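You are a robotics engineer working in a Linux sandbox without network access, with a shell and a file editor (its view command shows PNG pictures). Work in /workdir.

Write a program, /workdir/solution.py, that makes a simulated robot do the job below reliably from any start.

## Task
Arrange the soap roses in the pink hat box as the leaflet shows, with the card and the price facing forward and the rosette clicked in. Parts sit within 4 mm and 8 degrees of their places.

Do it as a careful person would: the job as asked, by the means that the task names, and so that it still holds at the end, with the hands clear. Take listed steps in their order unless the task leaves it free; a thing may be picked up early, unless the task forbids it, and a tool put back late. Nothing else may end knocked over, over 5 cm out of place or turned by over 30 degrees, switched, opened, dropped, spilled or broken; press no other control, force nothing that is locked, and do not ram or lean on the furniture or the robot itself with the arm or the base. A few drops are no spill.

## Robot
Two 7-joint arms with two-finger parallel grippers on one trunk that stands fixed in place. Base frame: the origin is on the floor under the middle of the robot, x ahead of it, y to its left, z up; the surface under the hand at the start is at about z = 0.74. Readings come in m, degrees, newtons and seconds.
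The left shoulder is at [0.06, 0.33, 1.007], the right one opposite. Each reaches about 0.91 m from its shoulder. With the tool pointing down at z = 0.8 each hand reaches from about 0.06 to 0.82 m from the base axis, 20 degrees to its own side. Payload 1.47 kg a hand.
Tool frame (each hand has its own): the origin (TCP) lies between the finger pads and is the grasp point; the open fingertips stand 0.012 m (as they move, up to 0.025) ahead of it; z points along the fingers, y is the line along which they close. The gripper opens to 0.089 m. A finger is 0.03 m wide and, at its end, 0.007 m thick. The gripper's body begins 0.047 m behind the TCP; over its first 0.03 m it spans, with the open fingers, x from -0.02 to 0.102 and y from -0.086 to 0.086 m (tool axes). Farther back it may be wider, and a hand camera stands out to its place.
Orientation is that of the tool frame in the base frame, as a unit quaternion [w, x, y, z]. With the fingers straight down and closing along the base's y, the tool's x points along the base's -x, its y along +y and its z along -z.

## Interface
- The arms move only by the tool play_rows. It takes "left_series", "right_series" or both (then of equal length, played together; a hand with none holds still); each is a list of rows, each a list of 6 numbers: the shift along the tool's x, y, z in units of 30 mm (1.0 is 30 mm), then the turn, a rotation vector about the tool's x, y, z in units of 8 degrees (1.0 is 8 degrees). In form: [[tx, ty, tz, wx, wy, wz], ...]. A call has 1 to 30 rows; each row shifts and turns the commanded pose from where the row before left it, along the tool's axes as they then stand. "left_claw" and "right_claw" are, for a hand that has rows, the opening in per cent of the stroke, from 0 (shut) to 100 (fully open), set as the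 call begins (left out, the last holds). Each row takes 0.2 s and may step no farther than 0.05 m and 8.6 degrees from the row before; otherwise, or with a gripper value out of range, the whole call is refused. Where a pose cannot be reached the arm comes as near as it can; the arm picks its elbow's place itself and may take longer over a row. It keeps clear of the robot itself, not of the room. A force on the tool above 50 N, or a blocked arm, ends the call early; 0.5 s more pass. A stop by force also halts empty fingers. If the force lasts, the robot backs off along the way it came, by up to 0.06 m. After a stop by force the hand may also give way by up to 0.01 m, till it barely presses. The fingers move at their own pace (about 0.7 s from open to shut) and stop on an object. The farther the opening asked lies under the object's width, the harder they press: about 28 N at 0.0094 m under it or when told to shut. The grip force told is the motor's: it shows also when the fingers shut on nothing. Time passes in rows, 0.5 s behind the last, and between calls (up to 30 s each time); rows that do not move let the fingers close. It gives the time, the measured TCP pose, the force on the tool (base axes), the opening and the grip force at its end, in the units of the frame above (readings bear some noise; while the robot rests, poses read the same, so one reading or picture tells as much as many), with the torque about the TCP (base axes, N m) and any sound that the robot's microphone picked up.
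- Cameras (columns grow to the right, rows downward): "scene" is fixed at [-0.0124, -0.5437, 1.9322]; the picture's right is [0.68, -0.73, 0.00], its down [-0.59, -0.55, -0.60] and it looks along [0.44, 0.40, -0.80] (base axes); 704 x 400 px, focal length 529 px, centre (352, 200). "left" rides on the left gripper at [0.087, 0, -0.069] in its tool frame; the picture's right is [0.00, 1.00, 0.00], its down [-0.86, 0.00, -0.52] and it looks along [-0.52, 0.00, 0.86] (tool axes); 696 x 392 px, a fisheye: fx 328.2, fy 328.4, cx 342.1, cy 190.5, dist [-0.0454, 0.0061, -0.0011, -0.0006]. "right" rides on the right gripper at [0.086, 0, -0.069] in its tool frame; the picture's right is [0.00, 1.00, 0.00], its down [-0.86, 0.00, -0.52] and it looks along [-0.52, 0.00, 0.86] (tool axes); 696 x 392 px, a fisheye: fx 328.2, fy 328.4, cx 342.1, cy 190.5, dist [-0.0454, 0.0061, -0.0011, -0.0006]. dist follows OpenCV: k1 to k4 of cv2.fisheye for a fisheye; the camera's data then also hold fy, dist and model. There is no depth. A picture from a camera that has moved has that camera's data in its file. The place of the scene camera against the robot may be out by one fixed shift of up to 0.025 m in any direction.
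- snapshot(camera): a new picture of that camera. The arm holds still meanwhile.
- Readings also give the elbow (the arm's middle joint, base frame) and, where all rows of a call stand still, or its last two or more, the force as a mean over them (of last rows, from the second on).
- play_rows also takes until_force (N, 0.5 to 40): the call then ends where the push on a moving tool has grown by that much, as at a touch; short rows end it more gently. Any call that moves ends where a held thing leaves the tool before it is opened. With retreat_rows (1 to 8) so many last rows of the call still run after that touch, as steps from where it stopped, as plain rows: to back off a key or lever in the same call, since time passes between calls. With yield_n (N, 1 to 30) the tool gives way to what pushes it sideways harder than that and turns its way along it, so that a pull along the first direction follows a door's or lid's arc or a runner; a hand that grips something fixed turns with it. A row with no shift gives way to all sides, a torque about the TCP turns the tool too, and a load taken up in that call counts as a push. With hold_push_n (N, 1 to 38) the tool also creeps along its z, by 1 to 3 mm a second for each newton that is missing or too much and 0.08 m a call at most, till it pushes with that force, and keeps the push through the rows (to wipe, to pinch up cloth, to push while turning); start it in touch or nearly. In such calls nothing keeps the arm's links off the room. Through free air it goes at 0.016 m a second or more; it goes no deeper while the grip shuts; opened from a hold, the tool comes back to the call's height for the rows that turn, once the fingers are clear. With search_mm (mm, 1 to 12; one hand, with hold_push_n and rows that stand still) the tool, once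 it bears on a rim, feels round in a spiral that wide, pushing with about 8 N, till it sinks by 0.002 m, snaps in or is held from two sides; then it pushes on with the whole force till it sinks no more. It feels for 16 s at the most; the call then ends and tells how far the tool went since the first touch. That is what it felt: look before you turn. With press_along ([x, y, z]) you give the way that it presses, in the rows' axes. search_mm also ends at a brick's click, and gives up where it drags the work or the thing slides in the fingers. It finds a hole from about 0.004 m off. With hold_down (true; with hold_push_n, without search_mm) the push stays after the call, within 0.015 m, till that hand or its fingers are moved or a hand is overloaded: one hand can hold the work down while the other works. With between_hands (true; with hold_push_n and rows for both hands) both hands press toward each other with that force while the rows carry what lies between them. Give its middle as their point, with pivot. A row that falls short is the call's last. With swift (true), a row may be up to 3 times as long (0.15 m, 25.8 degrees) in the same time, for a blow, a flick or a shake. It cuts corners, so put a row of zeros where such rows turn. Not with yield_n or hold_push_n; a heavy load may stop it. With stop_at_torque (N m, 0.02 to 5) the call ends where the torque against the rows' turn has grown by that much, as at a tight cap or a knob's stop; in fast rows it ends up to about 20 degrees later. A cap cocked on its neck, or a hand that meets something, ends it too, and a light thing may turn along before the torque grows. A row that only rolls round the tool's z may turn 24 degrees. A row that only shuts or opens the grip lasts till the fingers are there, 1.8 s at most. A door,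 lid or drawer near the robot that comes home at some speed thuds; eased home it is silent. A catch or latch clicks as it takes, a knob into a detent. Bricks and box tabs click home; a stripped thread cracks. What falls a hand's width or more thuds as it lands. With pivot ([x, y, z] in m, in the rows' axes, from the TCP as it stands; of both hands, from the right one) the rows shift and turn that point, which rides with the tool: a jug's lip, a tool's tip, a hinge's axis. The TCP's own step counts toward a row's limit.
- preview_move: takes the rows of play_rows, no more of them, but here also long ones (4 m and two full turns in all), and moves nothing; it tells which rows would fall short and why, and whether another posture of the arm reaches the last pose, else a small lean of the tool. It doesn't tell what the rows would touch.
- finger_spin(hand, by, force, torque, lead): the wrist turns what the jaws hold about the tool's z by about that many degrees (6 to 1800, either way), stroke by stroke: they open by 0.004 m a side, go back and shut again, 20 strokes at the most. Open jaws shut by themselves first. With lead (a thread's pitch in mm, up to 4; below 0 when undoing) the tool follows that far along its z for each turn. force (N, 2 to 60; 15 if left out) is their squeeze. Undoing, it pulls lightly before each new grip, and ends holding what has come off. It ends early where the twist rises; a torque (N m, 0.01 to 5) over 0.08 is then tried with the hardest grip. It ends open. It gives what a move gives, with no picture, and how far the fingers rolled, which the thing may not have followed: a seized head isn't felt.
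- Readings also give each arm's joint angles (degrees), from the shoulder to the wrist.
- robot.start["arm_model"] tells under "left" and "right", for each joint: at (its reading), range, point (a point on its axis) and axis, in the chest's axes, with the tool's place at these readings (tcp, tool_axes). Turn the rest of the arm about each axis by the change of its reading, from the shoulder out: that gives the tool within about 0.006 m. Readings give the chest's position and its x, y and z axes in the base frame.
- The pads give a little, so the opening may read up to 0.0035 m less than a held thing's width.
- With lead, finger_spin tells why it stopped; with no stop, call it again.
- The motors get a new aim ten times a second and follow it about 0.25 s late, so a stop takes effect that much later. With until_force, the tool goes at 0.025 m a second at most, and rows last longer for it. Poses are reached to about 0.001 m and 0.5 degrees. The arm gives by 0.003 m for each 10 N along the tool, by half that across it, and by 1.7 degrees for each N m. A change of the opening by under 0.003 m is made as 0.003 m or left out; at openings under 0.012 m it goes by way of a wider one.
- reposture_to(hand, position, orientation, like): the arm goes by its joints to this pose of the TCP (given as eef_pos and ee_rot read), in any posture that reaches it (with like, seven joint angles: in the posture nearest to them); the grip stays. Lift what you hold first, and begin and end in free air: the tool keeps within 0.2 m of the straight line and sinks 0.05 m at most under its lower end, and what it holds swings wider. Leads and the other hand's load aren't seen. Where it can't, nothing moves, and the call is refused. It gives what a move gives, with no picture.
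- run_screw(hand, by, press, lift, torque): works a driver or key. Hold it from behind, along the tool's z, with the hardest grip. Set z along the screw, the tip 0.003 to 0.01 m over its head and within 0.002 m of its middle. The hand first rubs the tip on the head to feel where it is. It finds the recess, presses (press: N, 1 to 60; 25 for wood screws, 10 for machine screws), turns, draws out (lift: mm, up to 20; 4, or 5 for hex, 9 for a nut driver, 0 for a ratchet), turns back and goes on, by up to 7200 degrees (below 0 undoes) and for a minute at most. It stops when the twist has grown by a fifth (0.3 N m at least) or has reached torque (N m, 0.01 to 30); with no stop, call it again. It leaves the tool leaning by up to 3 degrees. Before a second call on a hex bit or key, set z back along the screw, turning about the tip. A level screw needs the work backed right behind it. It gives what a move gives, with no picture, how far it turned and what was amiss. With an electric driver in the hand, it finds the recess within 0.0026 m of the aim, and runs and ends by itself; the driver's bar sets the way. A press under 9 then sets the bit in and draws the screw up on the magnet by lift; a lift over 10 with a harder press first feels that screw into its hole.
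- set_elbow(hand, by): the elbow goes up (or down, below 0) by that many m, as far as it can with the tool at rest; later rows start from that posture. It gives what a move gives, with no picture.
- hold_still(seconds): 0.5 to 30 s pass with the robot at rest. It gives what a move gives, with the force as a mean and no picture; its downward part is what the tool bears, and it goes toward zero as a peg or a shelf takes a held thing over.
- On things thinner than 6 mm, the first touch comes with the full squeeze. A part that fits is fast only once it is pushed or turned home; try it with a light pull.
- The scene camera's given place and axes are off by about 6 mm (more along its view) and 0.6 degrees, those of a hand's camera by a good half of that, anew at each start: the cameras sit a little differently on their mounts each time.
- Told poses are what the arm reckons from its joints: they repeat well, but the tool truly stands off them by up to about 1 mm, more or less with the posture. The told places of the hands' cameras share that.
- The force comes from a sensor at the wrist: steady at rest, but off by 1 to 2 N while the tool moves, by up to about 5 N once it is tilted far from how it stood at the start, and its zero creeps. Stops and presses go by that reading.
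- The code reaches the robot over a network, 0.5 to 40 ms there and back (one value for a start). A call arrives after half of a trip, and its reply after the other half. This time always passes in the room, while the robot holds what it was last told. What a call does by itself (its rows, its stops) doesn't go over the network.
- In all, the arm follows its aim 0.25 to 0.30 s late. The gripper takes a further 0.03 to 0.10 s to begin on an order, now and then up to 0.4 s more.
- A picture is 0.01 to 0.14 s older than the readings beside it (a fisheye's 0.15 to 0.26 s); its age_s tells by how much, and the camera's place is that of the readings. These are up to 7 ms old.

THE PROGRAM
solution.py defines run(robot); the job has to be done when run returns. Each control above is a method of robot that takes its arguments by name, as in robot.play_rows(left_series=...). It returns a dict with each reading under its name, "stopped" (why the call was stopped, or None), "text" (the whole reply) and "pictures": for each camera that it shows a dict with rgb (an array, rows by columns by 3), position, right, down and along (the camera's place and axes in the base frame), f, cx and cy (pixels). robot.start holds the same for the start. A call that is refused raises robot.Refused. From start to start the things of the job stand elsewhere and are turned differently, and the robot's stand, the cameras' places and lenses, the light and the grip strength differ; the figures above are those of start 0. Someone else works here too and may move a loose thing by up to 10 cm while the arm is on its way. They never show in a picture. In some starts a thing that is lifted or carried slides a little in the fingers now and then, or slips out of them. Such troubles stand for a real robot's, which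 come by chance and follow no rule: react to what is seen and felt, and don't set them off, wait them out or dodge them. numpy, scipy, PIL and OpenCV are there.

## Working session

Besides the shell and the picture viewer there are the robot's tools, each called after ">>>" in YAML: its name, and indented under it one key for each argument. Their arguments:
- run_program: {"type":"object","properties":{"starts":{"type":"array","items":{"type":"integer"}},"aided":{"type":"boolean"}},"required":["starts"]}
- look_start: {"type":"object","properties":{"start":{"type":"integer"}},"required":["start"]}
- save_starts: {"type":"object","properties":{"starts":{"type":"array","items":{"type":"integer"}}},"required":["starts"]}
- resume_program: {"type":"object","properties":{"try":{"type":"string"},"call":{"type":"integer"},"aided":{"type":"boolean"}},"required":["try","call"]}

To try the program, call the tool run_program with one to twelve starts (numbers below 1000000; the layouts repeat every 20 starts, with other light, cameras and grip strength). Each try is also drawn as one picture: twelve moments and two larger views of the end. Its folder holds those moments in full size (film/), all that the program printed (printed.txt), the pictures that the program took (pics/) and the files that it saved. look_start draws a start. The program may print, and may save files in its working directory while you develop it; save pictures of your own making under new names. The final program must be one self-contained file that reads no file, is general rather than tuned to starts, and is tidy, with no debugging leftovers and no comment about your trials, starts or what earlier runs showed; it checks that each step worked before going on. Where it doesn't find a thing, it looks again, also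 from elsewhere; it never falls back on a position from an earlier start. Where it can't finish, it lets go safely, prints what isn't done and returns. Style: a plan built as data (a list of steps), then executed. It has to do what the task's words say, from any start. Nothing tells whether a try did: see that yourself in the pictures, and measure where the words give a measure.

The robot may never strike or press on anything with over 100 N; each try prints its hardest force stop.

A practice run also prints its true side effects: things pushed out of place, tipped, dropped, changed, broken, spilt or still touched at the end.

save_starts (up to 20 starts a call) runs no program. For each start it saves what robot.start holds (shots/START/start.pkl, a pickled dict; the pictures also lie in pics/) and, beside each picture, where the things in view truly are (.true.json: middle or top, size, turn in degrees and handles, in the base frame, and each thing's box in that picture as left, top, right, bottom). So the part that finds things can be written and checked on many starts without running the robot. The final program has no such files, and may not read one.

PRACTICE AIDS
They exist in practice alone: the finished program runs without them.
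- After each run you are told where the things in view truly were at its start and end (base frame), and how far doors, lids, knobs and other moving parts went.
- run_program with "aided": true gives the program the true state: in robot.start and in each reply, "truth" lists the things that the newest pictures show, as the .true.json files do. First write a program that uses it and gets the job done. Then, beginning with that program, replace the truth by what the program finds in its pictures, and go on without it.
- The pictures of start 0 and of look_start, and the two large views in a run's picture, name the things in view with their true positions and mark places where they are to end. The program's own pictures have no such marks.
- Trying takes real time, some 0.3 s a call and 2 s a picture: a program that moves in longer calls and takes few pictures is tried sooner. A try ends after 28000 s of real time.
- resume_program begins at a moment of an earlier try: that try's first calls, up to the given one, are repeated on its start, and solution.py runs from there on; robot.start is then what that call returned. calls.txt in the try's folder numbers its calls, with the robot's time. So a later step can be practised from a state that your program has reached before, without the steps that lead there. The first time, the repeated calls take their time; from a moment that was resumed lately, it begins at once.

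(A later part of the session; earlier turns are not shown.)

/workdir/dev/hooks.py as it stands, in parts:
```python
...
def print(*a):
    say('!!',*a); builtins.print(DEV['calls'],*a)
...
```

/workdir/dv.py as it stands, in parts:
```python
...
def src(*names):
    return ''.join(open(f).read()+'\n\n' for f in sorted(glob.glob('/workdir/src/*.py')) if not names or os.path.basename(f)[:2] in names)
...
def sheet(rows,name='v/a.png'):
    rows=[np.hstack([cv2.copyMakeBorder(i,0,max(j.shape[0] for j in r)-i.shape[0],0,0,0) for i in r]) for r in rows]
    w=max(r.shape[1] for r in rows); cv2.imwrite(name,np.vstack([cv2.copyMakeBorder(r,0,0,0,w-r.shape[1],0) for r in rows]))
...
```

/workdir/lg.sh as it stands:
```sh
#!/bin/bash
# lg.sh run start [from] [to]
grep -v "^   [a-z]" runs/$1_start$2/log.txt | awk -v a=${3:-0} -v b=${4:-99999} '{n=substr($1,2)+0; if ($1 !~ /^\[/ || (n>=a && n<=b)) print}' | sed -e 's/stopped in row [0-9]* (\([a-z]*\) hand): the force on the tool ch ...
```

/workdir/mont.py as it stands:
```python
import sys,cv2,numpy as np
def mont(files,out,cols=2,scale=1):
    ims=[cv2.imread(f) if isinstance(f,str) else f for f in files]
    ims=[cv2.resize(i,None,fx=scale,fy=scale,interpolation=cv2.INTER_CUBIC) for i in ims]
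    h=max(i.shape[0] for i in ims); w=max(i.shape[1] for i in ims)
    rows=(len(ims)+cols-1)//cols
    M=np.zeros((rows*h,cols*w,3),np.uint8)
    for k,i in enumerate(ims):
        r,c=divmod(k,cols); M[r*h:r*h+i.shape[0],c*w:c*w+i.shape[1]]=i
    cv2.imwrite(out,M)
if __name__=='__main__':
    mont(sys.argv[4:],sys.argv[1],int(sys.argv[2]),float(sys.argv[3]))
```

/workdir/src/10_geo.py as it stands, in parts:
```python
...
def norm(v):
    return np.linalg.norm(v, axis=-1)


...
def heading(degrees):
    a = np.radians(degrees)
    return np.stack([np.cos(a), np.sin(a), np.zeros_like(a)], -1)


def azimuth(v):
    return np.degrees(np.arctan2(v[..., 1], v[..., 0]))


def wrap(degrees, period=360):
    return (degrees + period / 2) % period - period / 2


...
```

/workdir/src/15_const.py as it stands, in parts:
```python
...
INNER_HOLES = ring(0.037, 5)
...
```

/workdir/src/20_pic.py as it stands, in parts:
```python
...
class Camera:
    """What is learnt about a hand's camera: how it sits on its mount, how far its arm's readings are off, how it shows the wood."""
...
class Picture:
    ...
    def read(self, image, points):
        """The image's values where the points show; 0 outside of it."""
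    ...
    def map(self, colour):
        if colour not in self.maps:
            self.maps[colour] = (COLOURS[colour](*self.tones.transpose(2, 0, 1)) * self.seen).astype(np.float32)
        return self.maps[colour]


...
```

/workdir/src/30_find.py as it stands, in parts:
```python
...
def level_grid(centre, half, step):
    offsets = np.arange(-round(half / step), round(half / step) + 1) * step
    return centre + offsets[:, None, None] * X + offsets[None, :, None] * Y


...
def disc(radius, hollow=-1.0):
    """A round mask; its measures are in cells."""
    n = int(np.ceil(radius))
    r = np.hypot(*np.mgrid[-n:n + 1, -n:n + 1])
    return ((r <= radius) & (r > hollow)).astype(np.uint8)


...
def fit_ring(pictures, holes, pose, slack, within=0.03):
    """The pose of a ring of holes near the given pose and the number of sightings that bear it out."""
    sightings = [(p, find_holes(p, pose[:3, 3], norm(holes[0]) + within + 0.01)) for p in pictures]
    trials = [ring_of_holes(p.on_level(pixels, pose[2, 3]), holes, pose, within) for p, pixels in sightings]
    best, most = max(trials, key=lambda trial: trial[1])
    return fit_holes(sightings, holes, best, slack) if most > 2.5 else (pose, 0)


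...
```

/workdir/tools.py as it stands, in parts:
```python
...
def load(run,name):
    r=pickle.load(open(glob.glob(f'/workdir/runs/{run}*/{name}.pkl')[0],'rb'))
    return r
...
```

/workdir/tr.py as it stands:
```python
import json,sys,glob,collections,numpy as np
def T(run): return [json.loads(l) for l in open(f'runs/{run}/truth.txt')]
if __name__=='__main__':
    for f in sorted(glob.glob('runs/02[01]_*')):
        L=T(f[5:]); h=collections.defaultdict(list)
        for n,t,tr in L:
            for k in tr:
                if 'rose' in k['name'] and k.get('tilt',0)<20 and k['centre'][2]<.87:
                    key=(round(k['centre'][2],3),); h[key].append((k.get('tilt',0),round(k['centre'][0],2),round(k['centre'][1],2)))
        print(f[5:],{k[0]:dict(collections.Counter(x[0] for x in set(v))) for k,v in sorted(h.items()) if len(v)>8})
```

```bash
cd /workdir && cat > t11.py <<'EOF'
from dv import *
exec(src('10','15','17','20','25','30'))
import sys
rows=[]
for s in (63,64):
    D=pickle.load(open(f'runs/025_start{s}/lean.pkl','rb')); pts=[]
    for d in D:
        k=d['pic']; p=object.__new__(Picture); p.__dict__.update({a:b for a,b in k.items() if a not in('png','offset','wood')})
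        p.rgb=cv2.imdecode(k['png'],1); p.maps={}; p.camera=Camera(); p.camera.offset=k['offset']; p.camera.wood=k['wood']; p.camera.shift=d['shift']
        c=d['pivot']+.055*Z
        g=level_grid(c,.04,.0002); m=p.read(p.map('red'),g); 
        m=cv2.morphologyEx((m>.5).astype(np.uint8),cv2.MORPH_CLOSE,disc(15))
        cs=max(cv2.findContours(m,0,1)[0],key=len); M=cv2.moments(cv2.convexHull(cs)); q=g[0,0]+.0002*(M['m01']/M['m00']*X+M['m10']/M['m00']*Y)
        ris=fit_ring([p],INNER_HOLES,d['riser'],[.01,.01,0,0,0,.2])
        pts.append(((q-ris[0][:3,3]+d['riser'][:3,3]-c)*1000,d['truth']['tilt'],d['a'],ris[1]))
    P=np.array([q[0][:2] for q in pts]); ok=np.array([q[1]>5 for q in pts])
    x=least_squares(lambda x: norm(P[ok]-x[:2])-x[2],[0,0,7]).x; out=azimuth(D[0]['out'])
    print(s,'circle',x,'hole az in riser frame',round(wrap(out-azimuth(D[0]['riser'][:3,0]))),'out az',round(out))
    im=np.full((500,500,3),255,np.uint8); cv2.circle(im,(250,250),int(x[2]*25),(200,200,200),1)
    for q,t,a,n in pts:
        v=np.r_[q[:2]-x[:2],0]; az=wrap(azimuth(v)-out); print('  set %4.0f got %4.0f r %.2f tilt %d n%d'%(wrap(a),az,norm(v),t,n))
        w=norm(v)*heading(az)*25; cv2.circle(im,(int(250+w[0]),int(250-w[1])),4,(0,0,255) if t>7 else (0,160,0),-1)
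    rows.append(im)
sheet([rows])
EOF
python t11.py
```

```text
63 circle [0.1502 3.9926 7.8512] hole az in riser frame -72 out az 118
  set   16 got  102 r 8.31 tilt 7 n4
  set   36 got   49 r 7.76 tilt 7 n5
  set   56 got   62 r 8.28 tilt 7 n4
  set   76 got   74 r 9.51 tilt 8 n4
  set   96 got   89 r 8.16 tilt 7 n4
  set  116 got  100 r 7.65 tilt 7 n4
  set  136 got   98 r 7.35 tilt 7 n4
  set  156 got  120 r 7.95 tilt 8 n4
  set  176 got  153 r 6.19 tilt 7 n4
  set -164 got -168 r 7.19 tilt 7 n4
  set -144 got -156 r 7.88 tilt 8 n4
  set -124 got -146 r 7.89 tilt 8 n4
  set -104 got -129 r 8.67 tilt 7 n4
  set  -84 got -105 r 8.95 tilt 8 n4
  set  -64 got  -75 r 8.08 tilt 7 n4
  set  -44 got  -33 r 7.09 tilt 7 n5
  set  -24 got  -10 r 6.99 tilt 7 n5
  set   -4 got    8 r 7.43 tilt 7 n5
64 circle [-4.3505 -2.5846  7.7645] hole az in riser frame -72 out az 112
  set   13 got   -2 r 8.04 tilt 8 n3
  set   33 got   12 r 8.65 tilt 8 n3
  set   53 got   15 r 8.04 tilt 8 n3
  set   73 got   48 r 4.59 tilt 4 n3
  set   93 got  100 r 6.64 tilt 7 n4
  set  113 got  109 r 6.89 tilt 7 n4
  set  133 got  146 r 8.54 tilt 8 n4
  set  153 got  151 r 8.44 tilt 8 n4
  set  173 got  170 r 8.32 tilt 7 n3
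  set -167 got -158 r 7.73 tilt 7 n3
  set -147 got -126 r 7.64 tilt 7 n3
  set -127 got -133 r 7.28 tilt 7 n3
  set -107 got -100 r 7.80 tilt 7 n3
  set  -87 got  -85 r 7.59 tilt 7 n3
  set  -67 got  -68 r 7.19 tilt 7 n3
  set  -47 got  -46 r 8.31 tilt 8 n3
  set  -27 got  -22 r 6.72 tilt 7 n3
  set   -7 got  -48 r 8.18 tilt 8 n3
```

```bash
cd /workdir && sed -n '/dev hooks/,$p' runs/024_start0/solution.py | tail -42 | cut -c1-220; tail -n +29 runs/024_start0/printed.txt | cut -c1-120; grep -l "66 N" runs/*/log.txt
```

```text
    try: _run(Spy(robot))
    except Exception: print(traceback.format_exc())
    print('end: sim %.0f s, real %.0f s, of it robot %.0f s'%(DEV['t'],time.time()-DEV['t0'],DEV['rt']))

def run(robot):
    robot=Spy(robot)
    job=Job(robot,[]); L,Rr=job.arms
    def rep(arm,q):
        q=np.radians(q); T=arm.kinematics.forward(q[None])[0][0]
        x,y,z,w=Rotation.from_matrix(T[:3,:3]).as_quat().tolist()
        try:
            arm.note(robot.reposture_to(hand=arm.name,position=T[:3,3].tolist(),orientation=[w,x,y,z],like=np.degrees(q).tolist())); arm.aim=T
            return np.degrees(arm.q-q).round().astype(int)
        except robot.Refused: return 'REFUSED'
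    def rows(arm,q):
        q=np.radians(q); t0=DEV['t']
        qs,P=arm.sweep(arm.q,q); step=1
        P=P@np.eye(4); P[0]=arm.aim
        D=inverse(P[:-1])@P[1:]
        R=np.c_[D[:,:3,3]/.03,np.degrees(Rotation.from_matrix(D[:,:3,:3]).as_rotvec())/8]
        for k in range(0,len(R),30):
            r=robot.play_rows(**{arm.name+'_series':R[k:k+30].tolist()}); st=arm.note(r)
            if st or 'short' in r['text']: builtins.print('   ',st,r['text'][:300])
        arm.aim=P[-1]
        return np.degrees(arm.q-q).round().astype(int),'err %.1f %.1f'%(norm(arm.pose[:3,3]-P[-1][:3,3])*1000,apart(arm.pose,P[-1])),len(R),'%.1fs'%(DEV['t']-t0)
    for a in job.arms: a.park()
    rest={a:np.degrees(a.q) for a in job.arms}
    cases=[(L,[21,8,3,126,79,60,-78],[36,49,0,45,-8,80,-145]),(L,[24,10,4,132,99,56,41],[27,3,0,123,0,54,-153]),(L,[52,-11,0,141,70,20,25],[23,54,0,36,8,83,-52]),
           (Rr,[22,8,2,125,79,61,101],[22,30,0,64,7,78,-24]),(Rr,[44,-10,3,137,38,28,-17],[46,47,0,47,-21,78,-123])]
    for arm,a,b in cases:
        a,b=np.array(a,float),np.array(b,float)
        builtins.print(arm.name,a,b)
        builtins.print(' to a',rep(arm,a))
        for f in (1,.9,.75,.5,.25):
            r=rep(arm,a+(b-a)*f); builtins.print('  ',f,r)
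            if not isinstance(r,str): break
        builtins.print('   then b',rep(arm,b))
        builtins.print(' rows rest',rows(arm,rest[arm]))
        builtins.print(' rows a',rows(arm,a))
        builtins.print(' rows b',rows(arm,b))
        builtins.print(' rows rest',rows(arm,rest[arm]))
        builtins.print(' rep rest',rep(arm,rest[arm]))
 to a [ 1  0 -1  0  0  0  0]
   1 [-1  0  2  0 -1  0  0]
   then b [-1  0  2  0 -1  0  1]
 rows rest (array([ 20,  -2, -13,   0,  -9,   1,  11]), 'err 0.2 0.3', 22, '5.0s')
 rows a (array([-9,  0, 10,  0, -1, -1,  0]), 'err 1.3 0.3', 35, '8.1s')
 rows b (array([-7,  0, 12,  0, -6,  0,  3]), 'err 1.0 0.2', 38, '8.7s')
 rows rest (array([12, -1, -8,  0, -5,  0,  6]), 'err 1.6 0.4', 23, '5.2s')
 rep rest [0 0 0 0 0 0 0]
right [ 44. -10.   3. 137.  38.  28. -17.] [  46.   47.    0.   47.  -21.   78. -123.]
 to a [-2  0  2  0  1  1  0]
   1 [0 0 0 1 0 0 0]
   then b [0 0 0 1 0 0 0]
 rows rest (array([ 24,  -2, -15,   0, -11,   2,  13]), 'err 0.3 0.3', 30, '6.7s')
 rows a (array([-2,  0,  2,  0,  0,  0,  0]), 'err 0.7 0.4', 20, '4.6s')
 rows b (array([-2,  0,  4,  0, -3,  0,  1]), 'err 1.1 0.3', 32, '7.5s')
 rows rest (array([ 25,  -3, -16,   0, -11,   2,  14]), 'err 1.1 0.2', 30, '6.6s')
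 rep rest [0 0 0 0 0 0 0]
runs/021_start47/log.txt
```

```bash
cd /workdir && ./lg.sh 021 47 590 630; sed -n 606,616p runs/021_start47/calls.txt; for s in 52 53 54 56; do grep -c "REFUSED" runs/023_start$s/log.txt; done; grep -h "stop:" runs/023_start5*/log.txt | grep -v "force on the tool changed" | cut -c1-200
```

```text
[595 902s 919r] fit fit_0595_49.jpg red at [0.4283 0.0641 0.7596] moved [ 0.6 -2.6 -0.8] [ 1.5 0.8 -0. ] match [[0.89, 0.86], [0.91, 0.87]] true-est red soap rose [-0.3 0.9 -0.6]
[598 907s 923r] claw right 0.0 0.0048
[603 916s 933r] fit fit_0603_50.jpg red at [ 0.39 -0.0811 0.9398] moved [0.1 0. 1.1] [0.1 0.1 0.1] match [[0.91]] true-est red soap rose [ 1. -0.9 -0.8]
[607 923s 940r] claw left 0.033 0.0396
[613 936s 955r] stop: reposture_to stopped (right hand): the force on the tool passed its limit at 66 N (the readings are from after the stop); the commanded pose is now the measured one None [0.2, -0.3, -0.4] [0.0, -2.3, 0.8]
[613 936s 955r] !! red rose in inner hole 2: the right arm was stopped on its way: stopped (right hand): the force on the tool passed its limit at 66 N (the readings are from after the stop); the commanded pose is now the measured one
[620 945s 972r] box (8, 1) [-5.6 -6.8 -1.7] -0.70
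[620 945s 972r] TRACK True [0.6165 0.0495 0.8121] -175.5
[621 948s 975r] REFUSED reposture_to it found no way there; nothing moved {'hand': 'left', 'position': [0.593, 0.087, 0.998], 'orientation': [0.025, 0.993, 0.044, 0.11], 'like': [25.618, 11.996, -0.0, 100.567, -4.162, 54.993, 32.733]} [16.6, -32.6, 0
[623 950s 977r] REFUSED reposture_to it found no way there; nothing moved {'hand': 'left', 'position': [0.602, 0.089, 0.999], 'orientation': [-0.063, -0.039, 0.997, -0.032], 'like': [21.396, 29.105, 0.0, 71.562, 6.294, 84.591, -154.977]} [9.6, -35.5,
[624 950s 977r] REFUSED reposture_to it found no way there; nothing moved {'hand': 'left', 'position': [0.595, 0.091, 0.998], 'orientation': [0.053, 0.879, -0.46, 0.111], 'like': [21.596, 12.153, 0.0, 100.394, 8.964, 55.644, -37.947]} [9.6, -35.5, -7
[625 950s 977r] REFUSED reposture_to it found no way there; nothing moved {'hand': 'left', 'position': [0.54, 0.116, 1.078], 'orientation': [0.053, 0.879, -0.46, 0.111], 'like': [21.273, -0.901, -0.251, 103.388, 8.243, 65.673, -36.842]} [9.6, -35.5, 
[627 952s 979r] REFUSED reposture_to it found no way there; nothing moved {'hand': 'left', 'position': [0.595, 0.091, 0.998], 'orientation': [0.053, 0.879, -0.46, 0.111], 'like': [21.596, 12.153, 0.0, 100.394, 8.964, 55.644, -37.947]} [20.3, -11.1, -
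[628 952s 979r] !! red rose in inner hole 4: the left hand has no room to put the red rose in
[628 952s 979r] SETDOWN left red rose
 File "solution.py", line 1892, in run
 try: _run(Spy(robot))
 ~~~~^^^^^^^^^^^^
 File "solution.py", line 1807, in run
 job.recover(step.place)
 ~~~~~~~~~~~^^^^^^^^^^^^
 File "solution.py", line 1743, in recover
 self.survey()
 ~~~~~~~~~~~^^
 File "solution.py", line 1323, in survey
 self.track_box(nearest_views(pictures, self.box.at, 4))
 ~~~~~~~~~~~~~~^^^^^^^^^^^^^^^^^^^^^^^^^^^^^^^^^^^^^^^^^
 File "solution.py", line 1847, in g
 r=f(s,*a,**k)
 File "solution.py", line 1407, in track_box
 score = sum(vote(pictures, colour, shifts + points).sum(1) for colour, points in marks)
 File "solution.py", line 1407, in <genexpr>
 score = sum(vote(pictures, colour, shifts + points).sum(1) for colour, points in marks)
 ^^^^^^^^^^^^^^^^^^^^^^^^^^^^^^^^^^^^^^^^^^^
AttributeError: 'float' object has no attribute 'sum'

606 925.9 s play_rows
607 928.7 s reposture_to
608 932.1 s reposture_to
609 934.8 s reposture_to
610 936.4 s reposture_to
611 938.7 s reposture_to
612 940.8 s reposture_to
613 941.9 s hold_still
614 941.9 s snapshot
615 944.0 s reposture_to
616 945.1 s hold_still
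9
9
24
4
[263 394s 422r]   stop: play_rows None thud [0.1, -0.4, 0.6] [0.0, 0.0, -0.4]
[669 956s 987r]   stop: reposture_to stopped (left hand): the held thing left the tool; the commanded pose is now the measured one None [-0.7, 4.7, -1.1] [-1.3, 1.5, 1.2]
```

```bash
cd /workdir && grep -h "REFUSED" runs/023_start5*/log.txt | sed -e "s/REFUSED reposture_to it found no way there; nothing moved//; s/'orientation': \[[^]]*\], //; s/'position'://; s/{'hand'://; s/'like'://" | python -c "
import sys,re
for l in sys.stdin:
    print(re.sub(r'(-?\d{1,3})\.\d+(?=[,\]])',lambda m: m.group(0) if abs(float(m.group(0)))<1.5 and len(m.group(0))>4 else m.group(1),l.strip())[:170])" | head -46; cat runs/025_start64/log.txt | sed -n '/^\[13[0-9] /,/^\[15[0-9] /p' | cut -c1-200 | head -20
```

```text
[164 231s 223r]   'left',  [0.475, 0.119, 0.913],  [27, 2, -0, 123, -0.416, 54, -152]} [23, 10, 3, 131, 98, 55, 41]
[165 231s 224r]   'left',  [0.475, 0.119, 0.973],  [27, -0.931, 0.006, 116, -0.376, 64, -152]} [23, 10, 3, 131, 98, 55, 41]
[167 232s 225r]   'left',  [0.475, 0.119, 0.913],  [27, 2, -0, 123, -0.416, 54, -152]} [15, 4, -3, 138, 87, 65, 40]
[168 232s 226r]   'left',  [0.475, 0.119, 0.913],  [27, 2, -0, 123, -0.416, 54, -152]} [15, 4, -3, 138, 87, 65, 40]
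[169 232s 226r]   'left',  [0.475, 0.119, 0.973],  [27, -0.931, 0.006, 116, -0.376, 64, -152]} [15, 4, -3, 138, 87, 65, 40]
[326 484s 493r]   'left',  [0, 0.034, 0.974],  [29, 50, -0, 42, -9, 88, -103]} [18, 8, 5, 126, 80, 59, -80]
[434 661s 652r]   'right',  [0, 0.159, 0.974],  [47, 49, -0, 44, -10, 79, -134]} [53, -12, -1, 144, 63, 13, -24]
[435 661s 652r]   'right',  [0.527, 0.118, 1.054],  [47, 31, 0.218, 61, -10, 81, -133]} [53, -12, -1, 144, 63, 13, -24]
[963 1365s 1324r]   'left',  [0.639, 0, 1.011],  [25, 41, -0, 49, -1, 92, -72]} [36, 6, -13, 131, 94, 61, 0]
[107 135s 135r]   'left',  [0.251, -0.156, 0],  [84, 37, -0.002, 95, -40, 77, 97]} [56, 6, 6, 135, -15, 18, 133]
[109 136s 136r]   'left',  [0.251, -0.156, 0],  [84, 37, -0.002, 95, -40, 77, 97]} [55, -0, 8, 133, -9, 28, 128]
[110 136s 136r]   'left',  [0.273, -0.185, 0.823],  [79, 58, -0.001, 56, -26, 102, 99]} [55, -0, 8, 133, -9, 28, 128]
[111 136s 136r]   'left',  [0.273, -0.085, 0.823],  [76, 36, 0.554, 94, -28, 86, 105]} [55, -0, 8, 133, -9, 28, 128]
[113 137s 137r]   'left',  [0.273, -0.185, 0.823],  [79, 58, -0.001, 56, -26, 102, 99]} [55, -5, 8, 128, -6, 38, 125]
[114 137s 137r]   'left',  [0.257, -0.132, 0.836],  [81, 24, -0.001, 111, -41, 63, 68]} [55, -5, 8, 128, -6, 38, 125]
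[116 138s 138r]   'left',  [0.257, -0.132, 0.836],  [81, 24, -0.001, 111, -41, 63, 68]} [55, -8, 8, 120, -4, 48, 123]
[117 138s 138r]   'left',  [0.269, -0.176, 0.828],  [80, 58, -0.001, 57, -28, 104, 65]} [55, -8, 8, 120, -4, 48, 123]
[119 139s 139r]   'left',  [0.269, -0.176, 0.828],  [80, 58, -0.001, 57, -28, 104, 65]} [54, -9, 9, 111, -3, 58, 122]
[493 710s 738r]   'left',  [0.646, -0.058, 0.977],  [36, 48, -0, 45, -7, 80, -145]} [21, 7, 3, 125, 78, 60, -77]
[494 710s 738r]   'left',  [0.596, -0.025, 1.057],  [36, 31, 0.158, 61, -7, 81, -145]} [21, 7, 3, 125, 78, 60, -77]
[496 711s 739r]   'left',  [0.646, -0.058, 0.977],  [36, 48, -0, 45, -7, 80, -145]} [20, 2, 2, 123, 74, 62, -69]
[1010 1438s 1441r]   'right',  [0.699, 0.065, 0.976],  [27, 59, 0.001, 29, 14, 78, 139]} [43, -10, 2, 137, 39, 28, -18]
[1012 1439s 1442r]   'right',  [0.699, 0.065, 0.976],  [27, 59, 0.001, 29, 14, 78, 139]} [41, -14, 3, 132, 31, 37, -11]
[1013 1439s 1443r]   'right',  [0.695, 0.072, 0.976],  [34, 52, -0, 41, -7, 70, -150]} [41, -14, 3, 132, 31, 37, -11]
[1014 1439s 1443r]   'right',  [0.644, 0.039, 1.056],  [34, 33, 0.159, 61, -7, 70, -150]} [41, -14, 3, 132, 31, 37, -11]
[1016 1440s 1444r]   'right',  [0.695, 0.072, 0.976],  [34, 52, -0, 41, -7, 70, -150]} [39, -17, 3, 124, 27, 46, -5]
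[1296 1824s 1816r]   'right',  [0.652, 0.053, 1.011],  [30, 46, 0, 43, 7, 80, -23]} [22, 8, 0, 125, 80, 61, 99]
[1297 1824s 1817r]   'right',  [0.601, 0.021, 1.091],  [30, 30, -0.148, 57, 7, 83, -23]} [22, 8, 0, 125, 80, 61, 99]
[1299 1826s 1819r]   'right',  [0.652, 0.053, 1.011],  [30, 46, 0, 43, 7, 80, -23]} [14, 3, -5, 130, 72, 71, 96]
[1300 1826s 1819r]   'right',  [0.652, 0.053, 1.011],  [30, 46, 0, 43, 7, 80, -23]} [14, 3, -5, 130, 72, 71, 96]
[1342 1899s 1902r]   'right',  [0.608, 0.129, 1.008],  [46, 46, -0, 46, -21, 77, -122]} [44, -10, 2, 137, 38, 28, -16]
[1343 1899s 1902r]   'right',  [0.562, 0, 1.088],  [46, 30, 0.367, 60, -21, 80, -123]} [44, -10, 2, 137, 38, 28, -16]
[1345 1900s 1903r]   'right',  [0.608, 0.129, 1.008],  [46, 46, -0, 46, -21, 77, -122]} [41, -14, 3, 132, 30, 37, -9]
[1346 1900s 1904r]   'right',  [0.608, 0.125, 1.008],  [43, 36, -0, 64, -13, 62, -155]} [41, -14, 3, 132, 30, 37, -9]
[1347 1900s 1904r]   'right',  [0.562, 0.086, 1.088],  [43, 22, 0.248, 73, -12, 67, -155]} [41, -14, 3, 132, 30, 37, -9]
[1349 1901s 1905r]   'right',  [0.608, 0.125, 1.008],  [43, 36, -0, 64, -13, 62, -155]} [39, -16, 3, 124, 26, 46, -4]
[1350 1901s 1906r]   'right',  [0.608, 0.129, 1.008],  [46, 46, -0, 46, -21, 77, -122]} [39, -16, 3, 124, 26, 46, -4]
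[1352 1902s 1907r]   'right',  [0.608, 0.129, 1.008],  [46, 46, -0, 46, -21, 77, -122]} [38, -16, 3, 115, 24, 55, -0]
[1353 1902s 1907r]   'right',  [0.608, 0.125, 1.008],  [43, 36, -0, 64, -13, 62, -155]} [38, -16, 3, 115, 24, 55, -0]
[1354 1902s 1908r]   'right',  [0.562, 0.086, 1.088],  [43, 22, 0.248, 73, -12, 67, -155]} [38, -16, 3, 115, 24, 55, -0]
[1356 1903s 1909r]   'right',  [0.608, 0.125, 1.008],  [43, 36, -0, 64, -13, 62, -155]} [37, -15, 3, 103, 22, 64, 3]
[1475 2080s 2106r]   'left',  [0.287, -0.226, 0.821],  [81, 47, -0.002, 76, -39, 78, 33]} [26, 2, 1, 105, -20, 83, 4]
[351 527s 530r]   'right',  [0.649, -0.061, 1.055],  [22, 29, -0.133, 64, 7, 78, -23]} [22, 8, 1, 125, 79, 61, 100]
[353 528s 531r]   'right',  [0.704, -0.036, 0.975],  [22, 46, 0, 49, 6, 75, -23]} [14, 3, -4, 130, 71, 71, 97]
[354 528s 532r]   'right',  [0.706, -0.037, 0.975],  [20, 56, 0, 31, 11, 87, -54]} [14, 3, -4, 130, 71, 71, 97]
[356 529s 533r]   'right',  [0.706, -0.037, 0.975],  [20, 56, 0, 31, 11, 87, -54]} [5, 2, -12, 130, 61, 81, 93]
[130 221s 276r]    d -7 df [-0.5  0.   0.5] res [ 0.3 -1.2  0.7]  ([0.528, -0.008, 0.843], 2) est [ 0.5277 -0.0084  0.8446]
[139 242s 303r]   swing off right True [-25.   6.  31.  -5. -30.  -6.  42.] elbow [-0.01  0.06  0.01] q [  33.  -17.  -13.  143. -168.    1.   58.]
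[144 251s 316r]   swing off right True [ -97.   -2.   53.  -18. -146. -182.  130.] elbow [ 0.27  0.07 -0.02] q [-121.  -44.   53.  115. -146.  -94.  105.]
[147 258s 325r]   box (10, 0) [-0.3  0.  -0.1] 0.09
[147 258s 325r]   fit fit_0147_3.jpg stem at [ 0.5264 -0.0078  0.9251] moved [-0.6  0.1  2.2] [-1.6 -0.8  0. ] match [[0.66, 0.69]] true-est cream soap rose [ 0.6 -0.2 -0.1]
[147 258s 325r]    tip moved in tool [-1.6 -0.5  2.2]
[148 261s 330r] TEST cream off 6.0 way(from tool y) 298 lean 2.9 f0 [-0.4  0.4  0.2] w 0.0392
[149 262s 331r]    d 1 df [ 0.6 -0.1 -0.1] res [ 0.6 -0.6  1.1]  ([0.522, -0.013, 0.853], 4) est [ 0.5213 -0.0124  0.8528]
[150 263s 332r]    d -1 df [0.5 0.  0.1] res [ 0.7 -0.8  0.9]  ([0.522, -0.013, 0.851], 4) est [ 0.5214 -0.0126  0.8506]
```

```bash
cd /workdir && ./lg.sh 025 63 60 150 | head -30; grep -A22 STOCK runs/025_start63/log.txt | head -23 | tr '\n' ';' | cut -c1-1200; python - <<'EOF'
from tr import T
import numpy as np
last=None
for c,t,th in T('025_start63'):
    for x in th:
        if 'riser' in x['name'] and x['centre']!=last: print(c,t,x['centre'],x['yaw'],x['tilt']); last=x['centre']
    if c>150: break
EOF
```

```text
[77 118s 121r] CAL [0.6375 0.0397 0.8104] [ -4.1932 -1.493 -10.5322]
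[77 118s 143r] STOCK 
[77 118s 143r] PLAN riser [0. 0.] (([ 0.5681, -0.1728, 0.7754]), 'up', 'right', 'tube', 0.036, (0.4))
[78 140s 162r] swing off left True [ 36. -4. -22. -1. -16. 3. 20.] elbow [-0.03 0.12 -0.02] q [ 11. -46. -22. 132. -16. 92. -5.]
[89 156s 181r] !! riser on the key: the riser is not where it was expected
[110 181s 210r] swing off left True [ 43. -7. -26. -1. -19. 5. 24.] elbow [-0.03 0.15 -0.03] q [ 18. -49. -26. 133. -19. 93. -0.]
[129 201s 237r] box (29, 0) [-0. -0. -0.] 0.02
[129 201s 237r] TRACK True [0.6381 0.0403 0.8096] -169.1
[129 201s 253r] STOCK 
[129 201s 254r] PLAN riser [0. 0.] (([ 0.622 , -0.1912, 0.7751]), 'up', 'right', 'tube', 0.036, (0.4))
[142 236s 288r] claw right 0.009 0.012
[147 241s 298r] box (7, 0) [-0.3 -0.8 0.4] -0.13
[149 247s 307r] stop: play_rows touch None [-0.1, -0.4, 0.2] [0.4, 0.3, 0.4]
[149 247s 307r] slide right 5.0 to [0.6376 0.0399 0.8775] short 2.0 ang 0.3
[77 118s 143r] STOCK ;   box [0.638 0.041 0.81 ] 0.00  ;   riser [ 0.568 -0.173  0.775] 0.00 ^ ;   red rose [0.57  0.276 0.789] 0.98 ^ ;   cream rose [0.638 0.34  0.789] 0.95 ^ ;   pink rose [0.643 0.466 0.759] 0.94  ;   red rose [0.509 0.42  0.76 ] 0.94  ;   red rose [0.415 0.016 0.76 ] 0.94  ;   pink rose [0.702 0.272 0.789] 0.94 ^ ;   rosette [ 0.437 -0.219  0.769] 0.93  ;   cream rose [0.502 0.276 0.789] 0.92 ^ ;   pink rose [ 0.551 -0.37   0.759] 0.91  ;   pink rose [0.379 0.15  0.758] 0.91  ;   red rose [0.702 0.208 0.789] 0.91 ^ ;   cream rose [0.634 0.204 0.789] 0.89 ^ ;   red rose [ 0.812 -0.26   0.764] 0.87  ;   pink rose [ 0.442 -0.39   0.757] 0.87  ;   cream rose [0.376 0.377 0.758] 0.80  ;   cream rose [0.793 0.385 0.76 ] 0.71  ;   card [ 0.628 -0.288  0.845] 0.59 ^ ;   price [ 0.56  -0.28   0.805] 0.42 ^;[77 118s 143r] PLAN riser  [0. 0.] (array([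 0.5681, -0.1728,  0.7754]), 'up', 'right', 'tube', 0.036, np.float64(0.4));[78 140s 162r]   swing off left True [ 36.  -4. -22.  -1. -16.   3.  20.] elbow [-0.03  0.12 -0.02] q [ 11. -46. -22. 132. -16.  92.  -5.];
1 1.6 [0.568, -0.173, 0.777] -90.0 0
80 145.2 [0.602, -0.185, 0.777] -90.0 0
81 146.2 [0.621, -0.192, 0.777] -90.0 0
142 235.5 [0.62, -0.192, 0.777] -90.0 0
143 237.0 [0.621, -0.192, 0.827] -90.0 0
144 239.2 [0.637, -0.06, 0.9] -79.0 0
145 240.4 [0.637, 0.04, 0.899] -79.0 0
146 241.4 [0.637, 0.041, 0.898] -79.0 1
148 243.8 [0.637, 0.041, 0.855] -79.0 1
149 246.6 [0.637, 0.042, 0.848] -79.0 1
150 247.6 [0.637, 0.041, 0.839] -79.0 0
```

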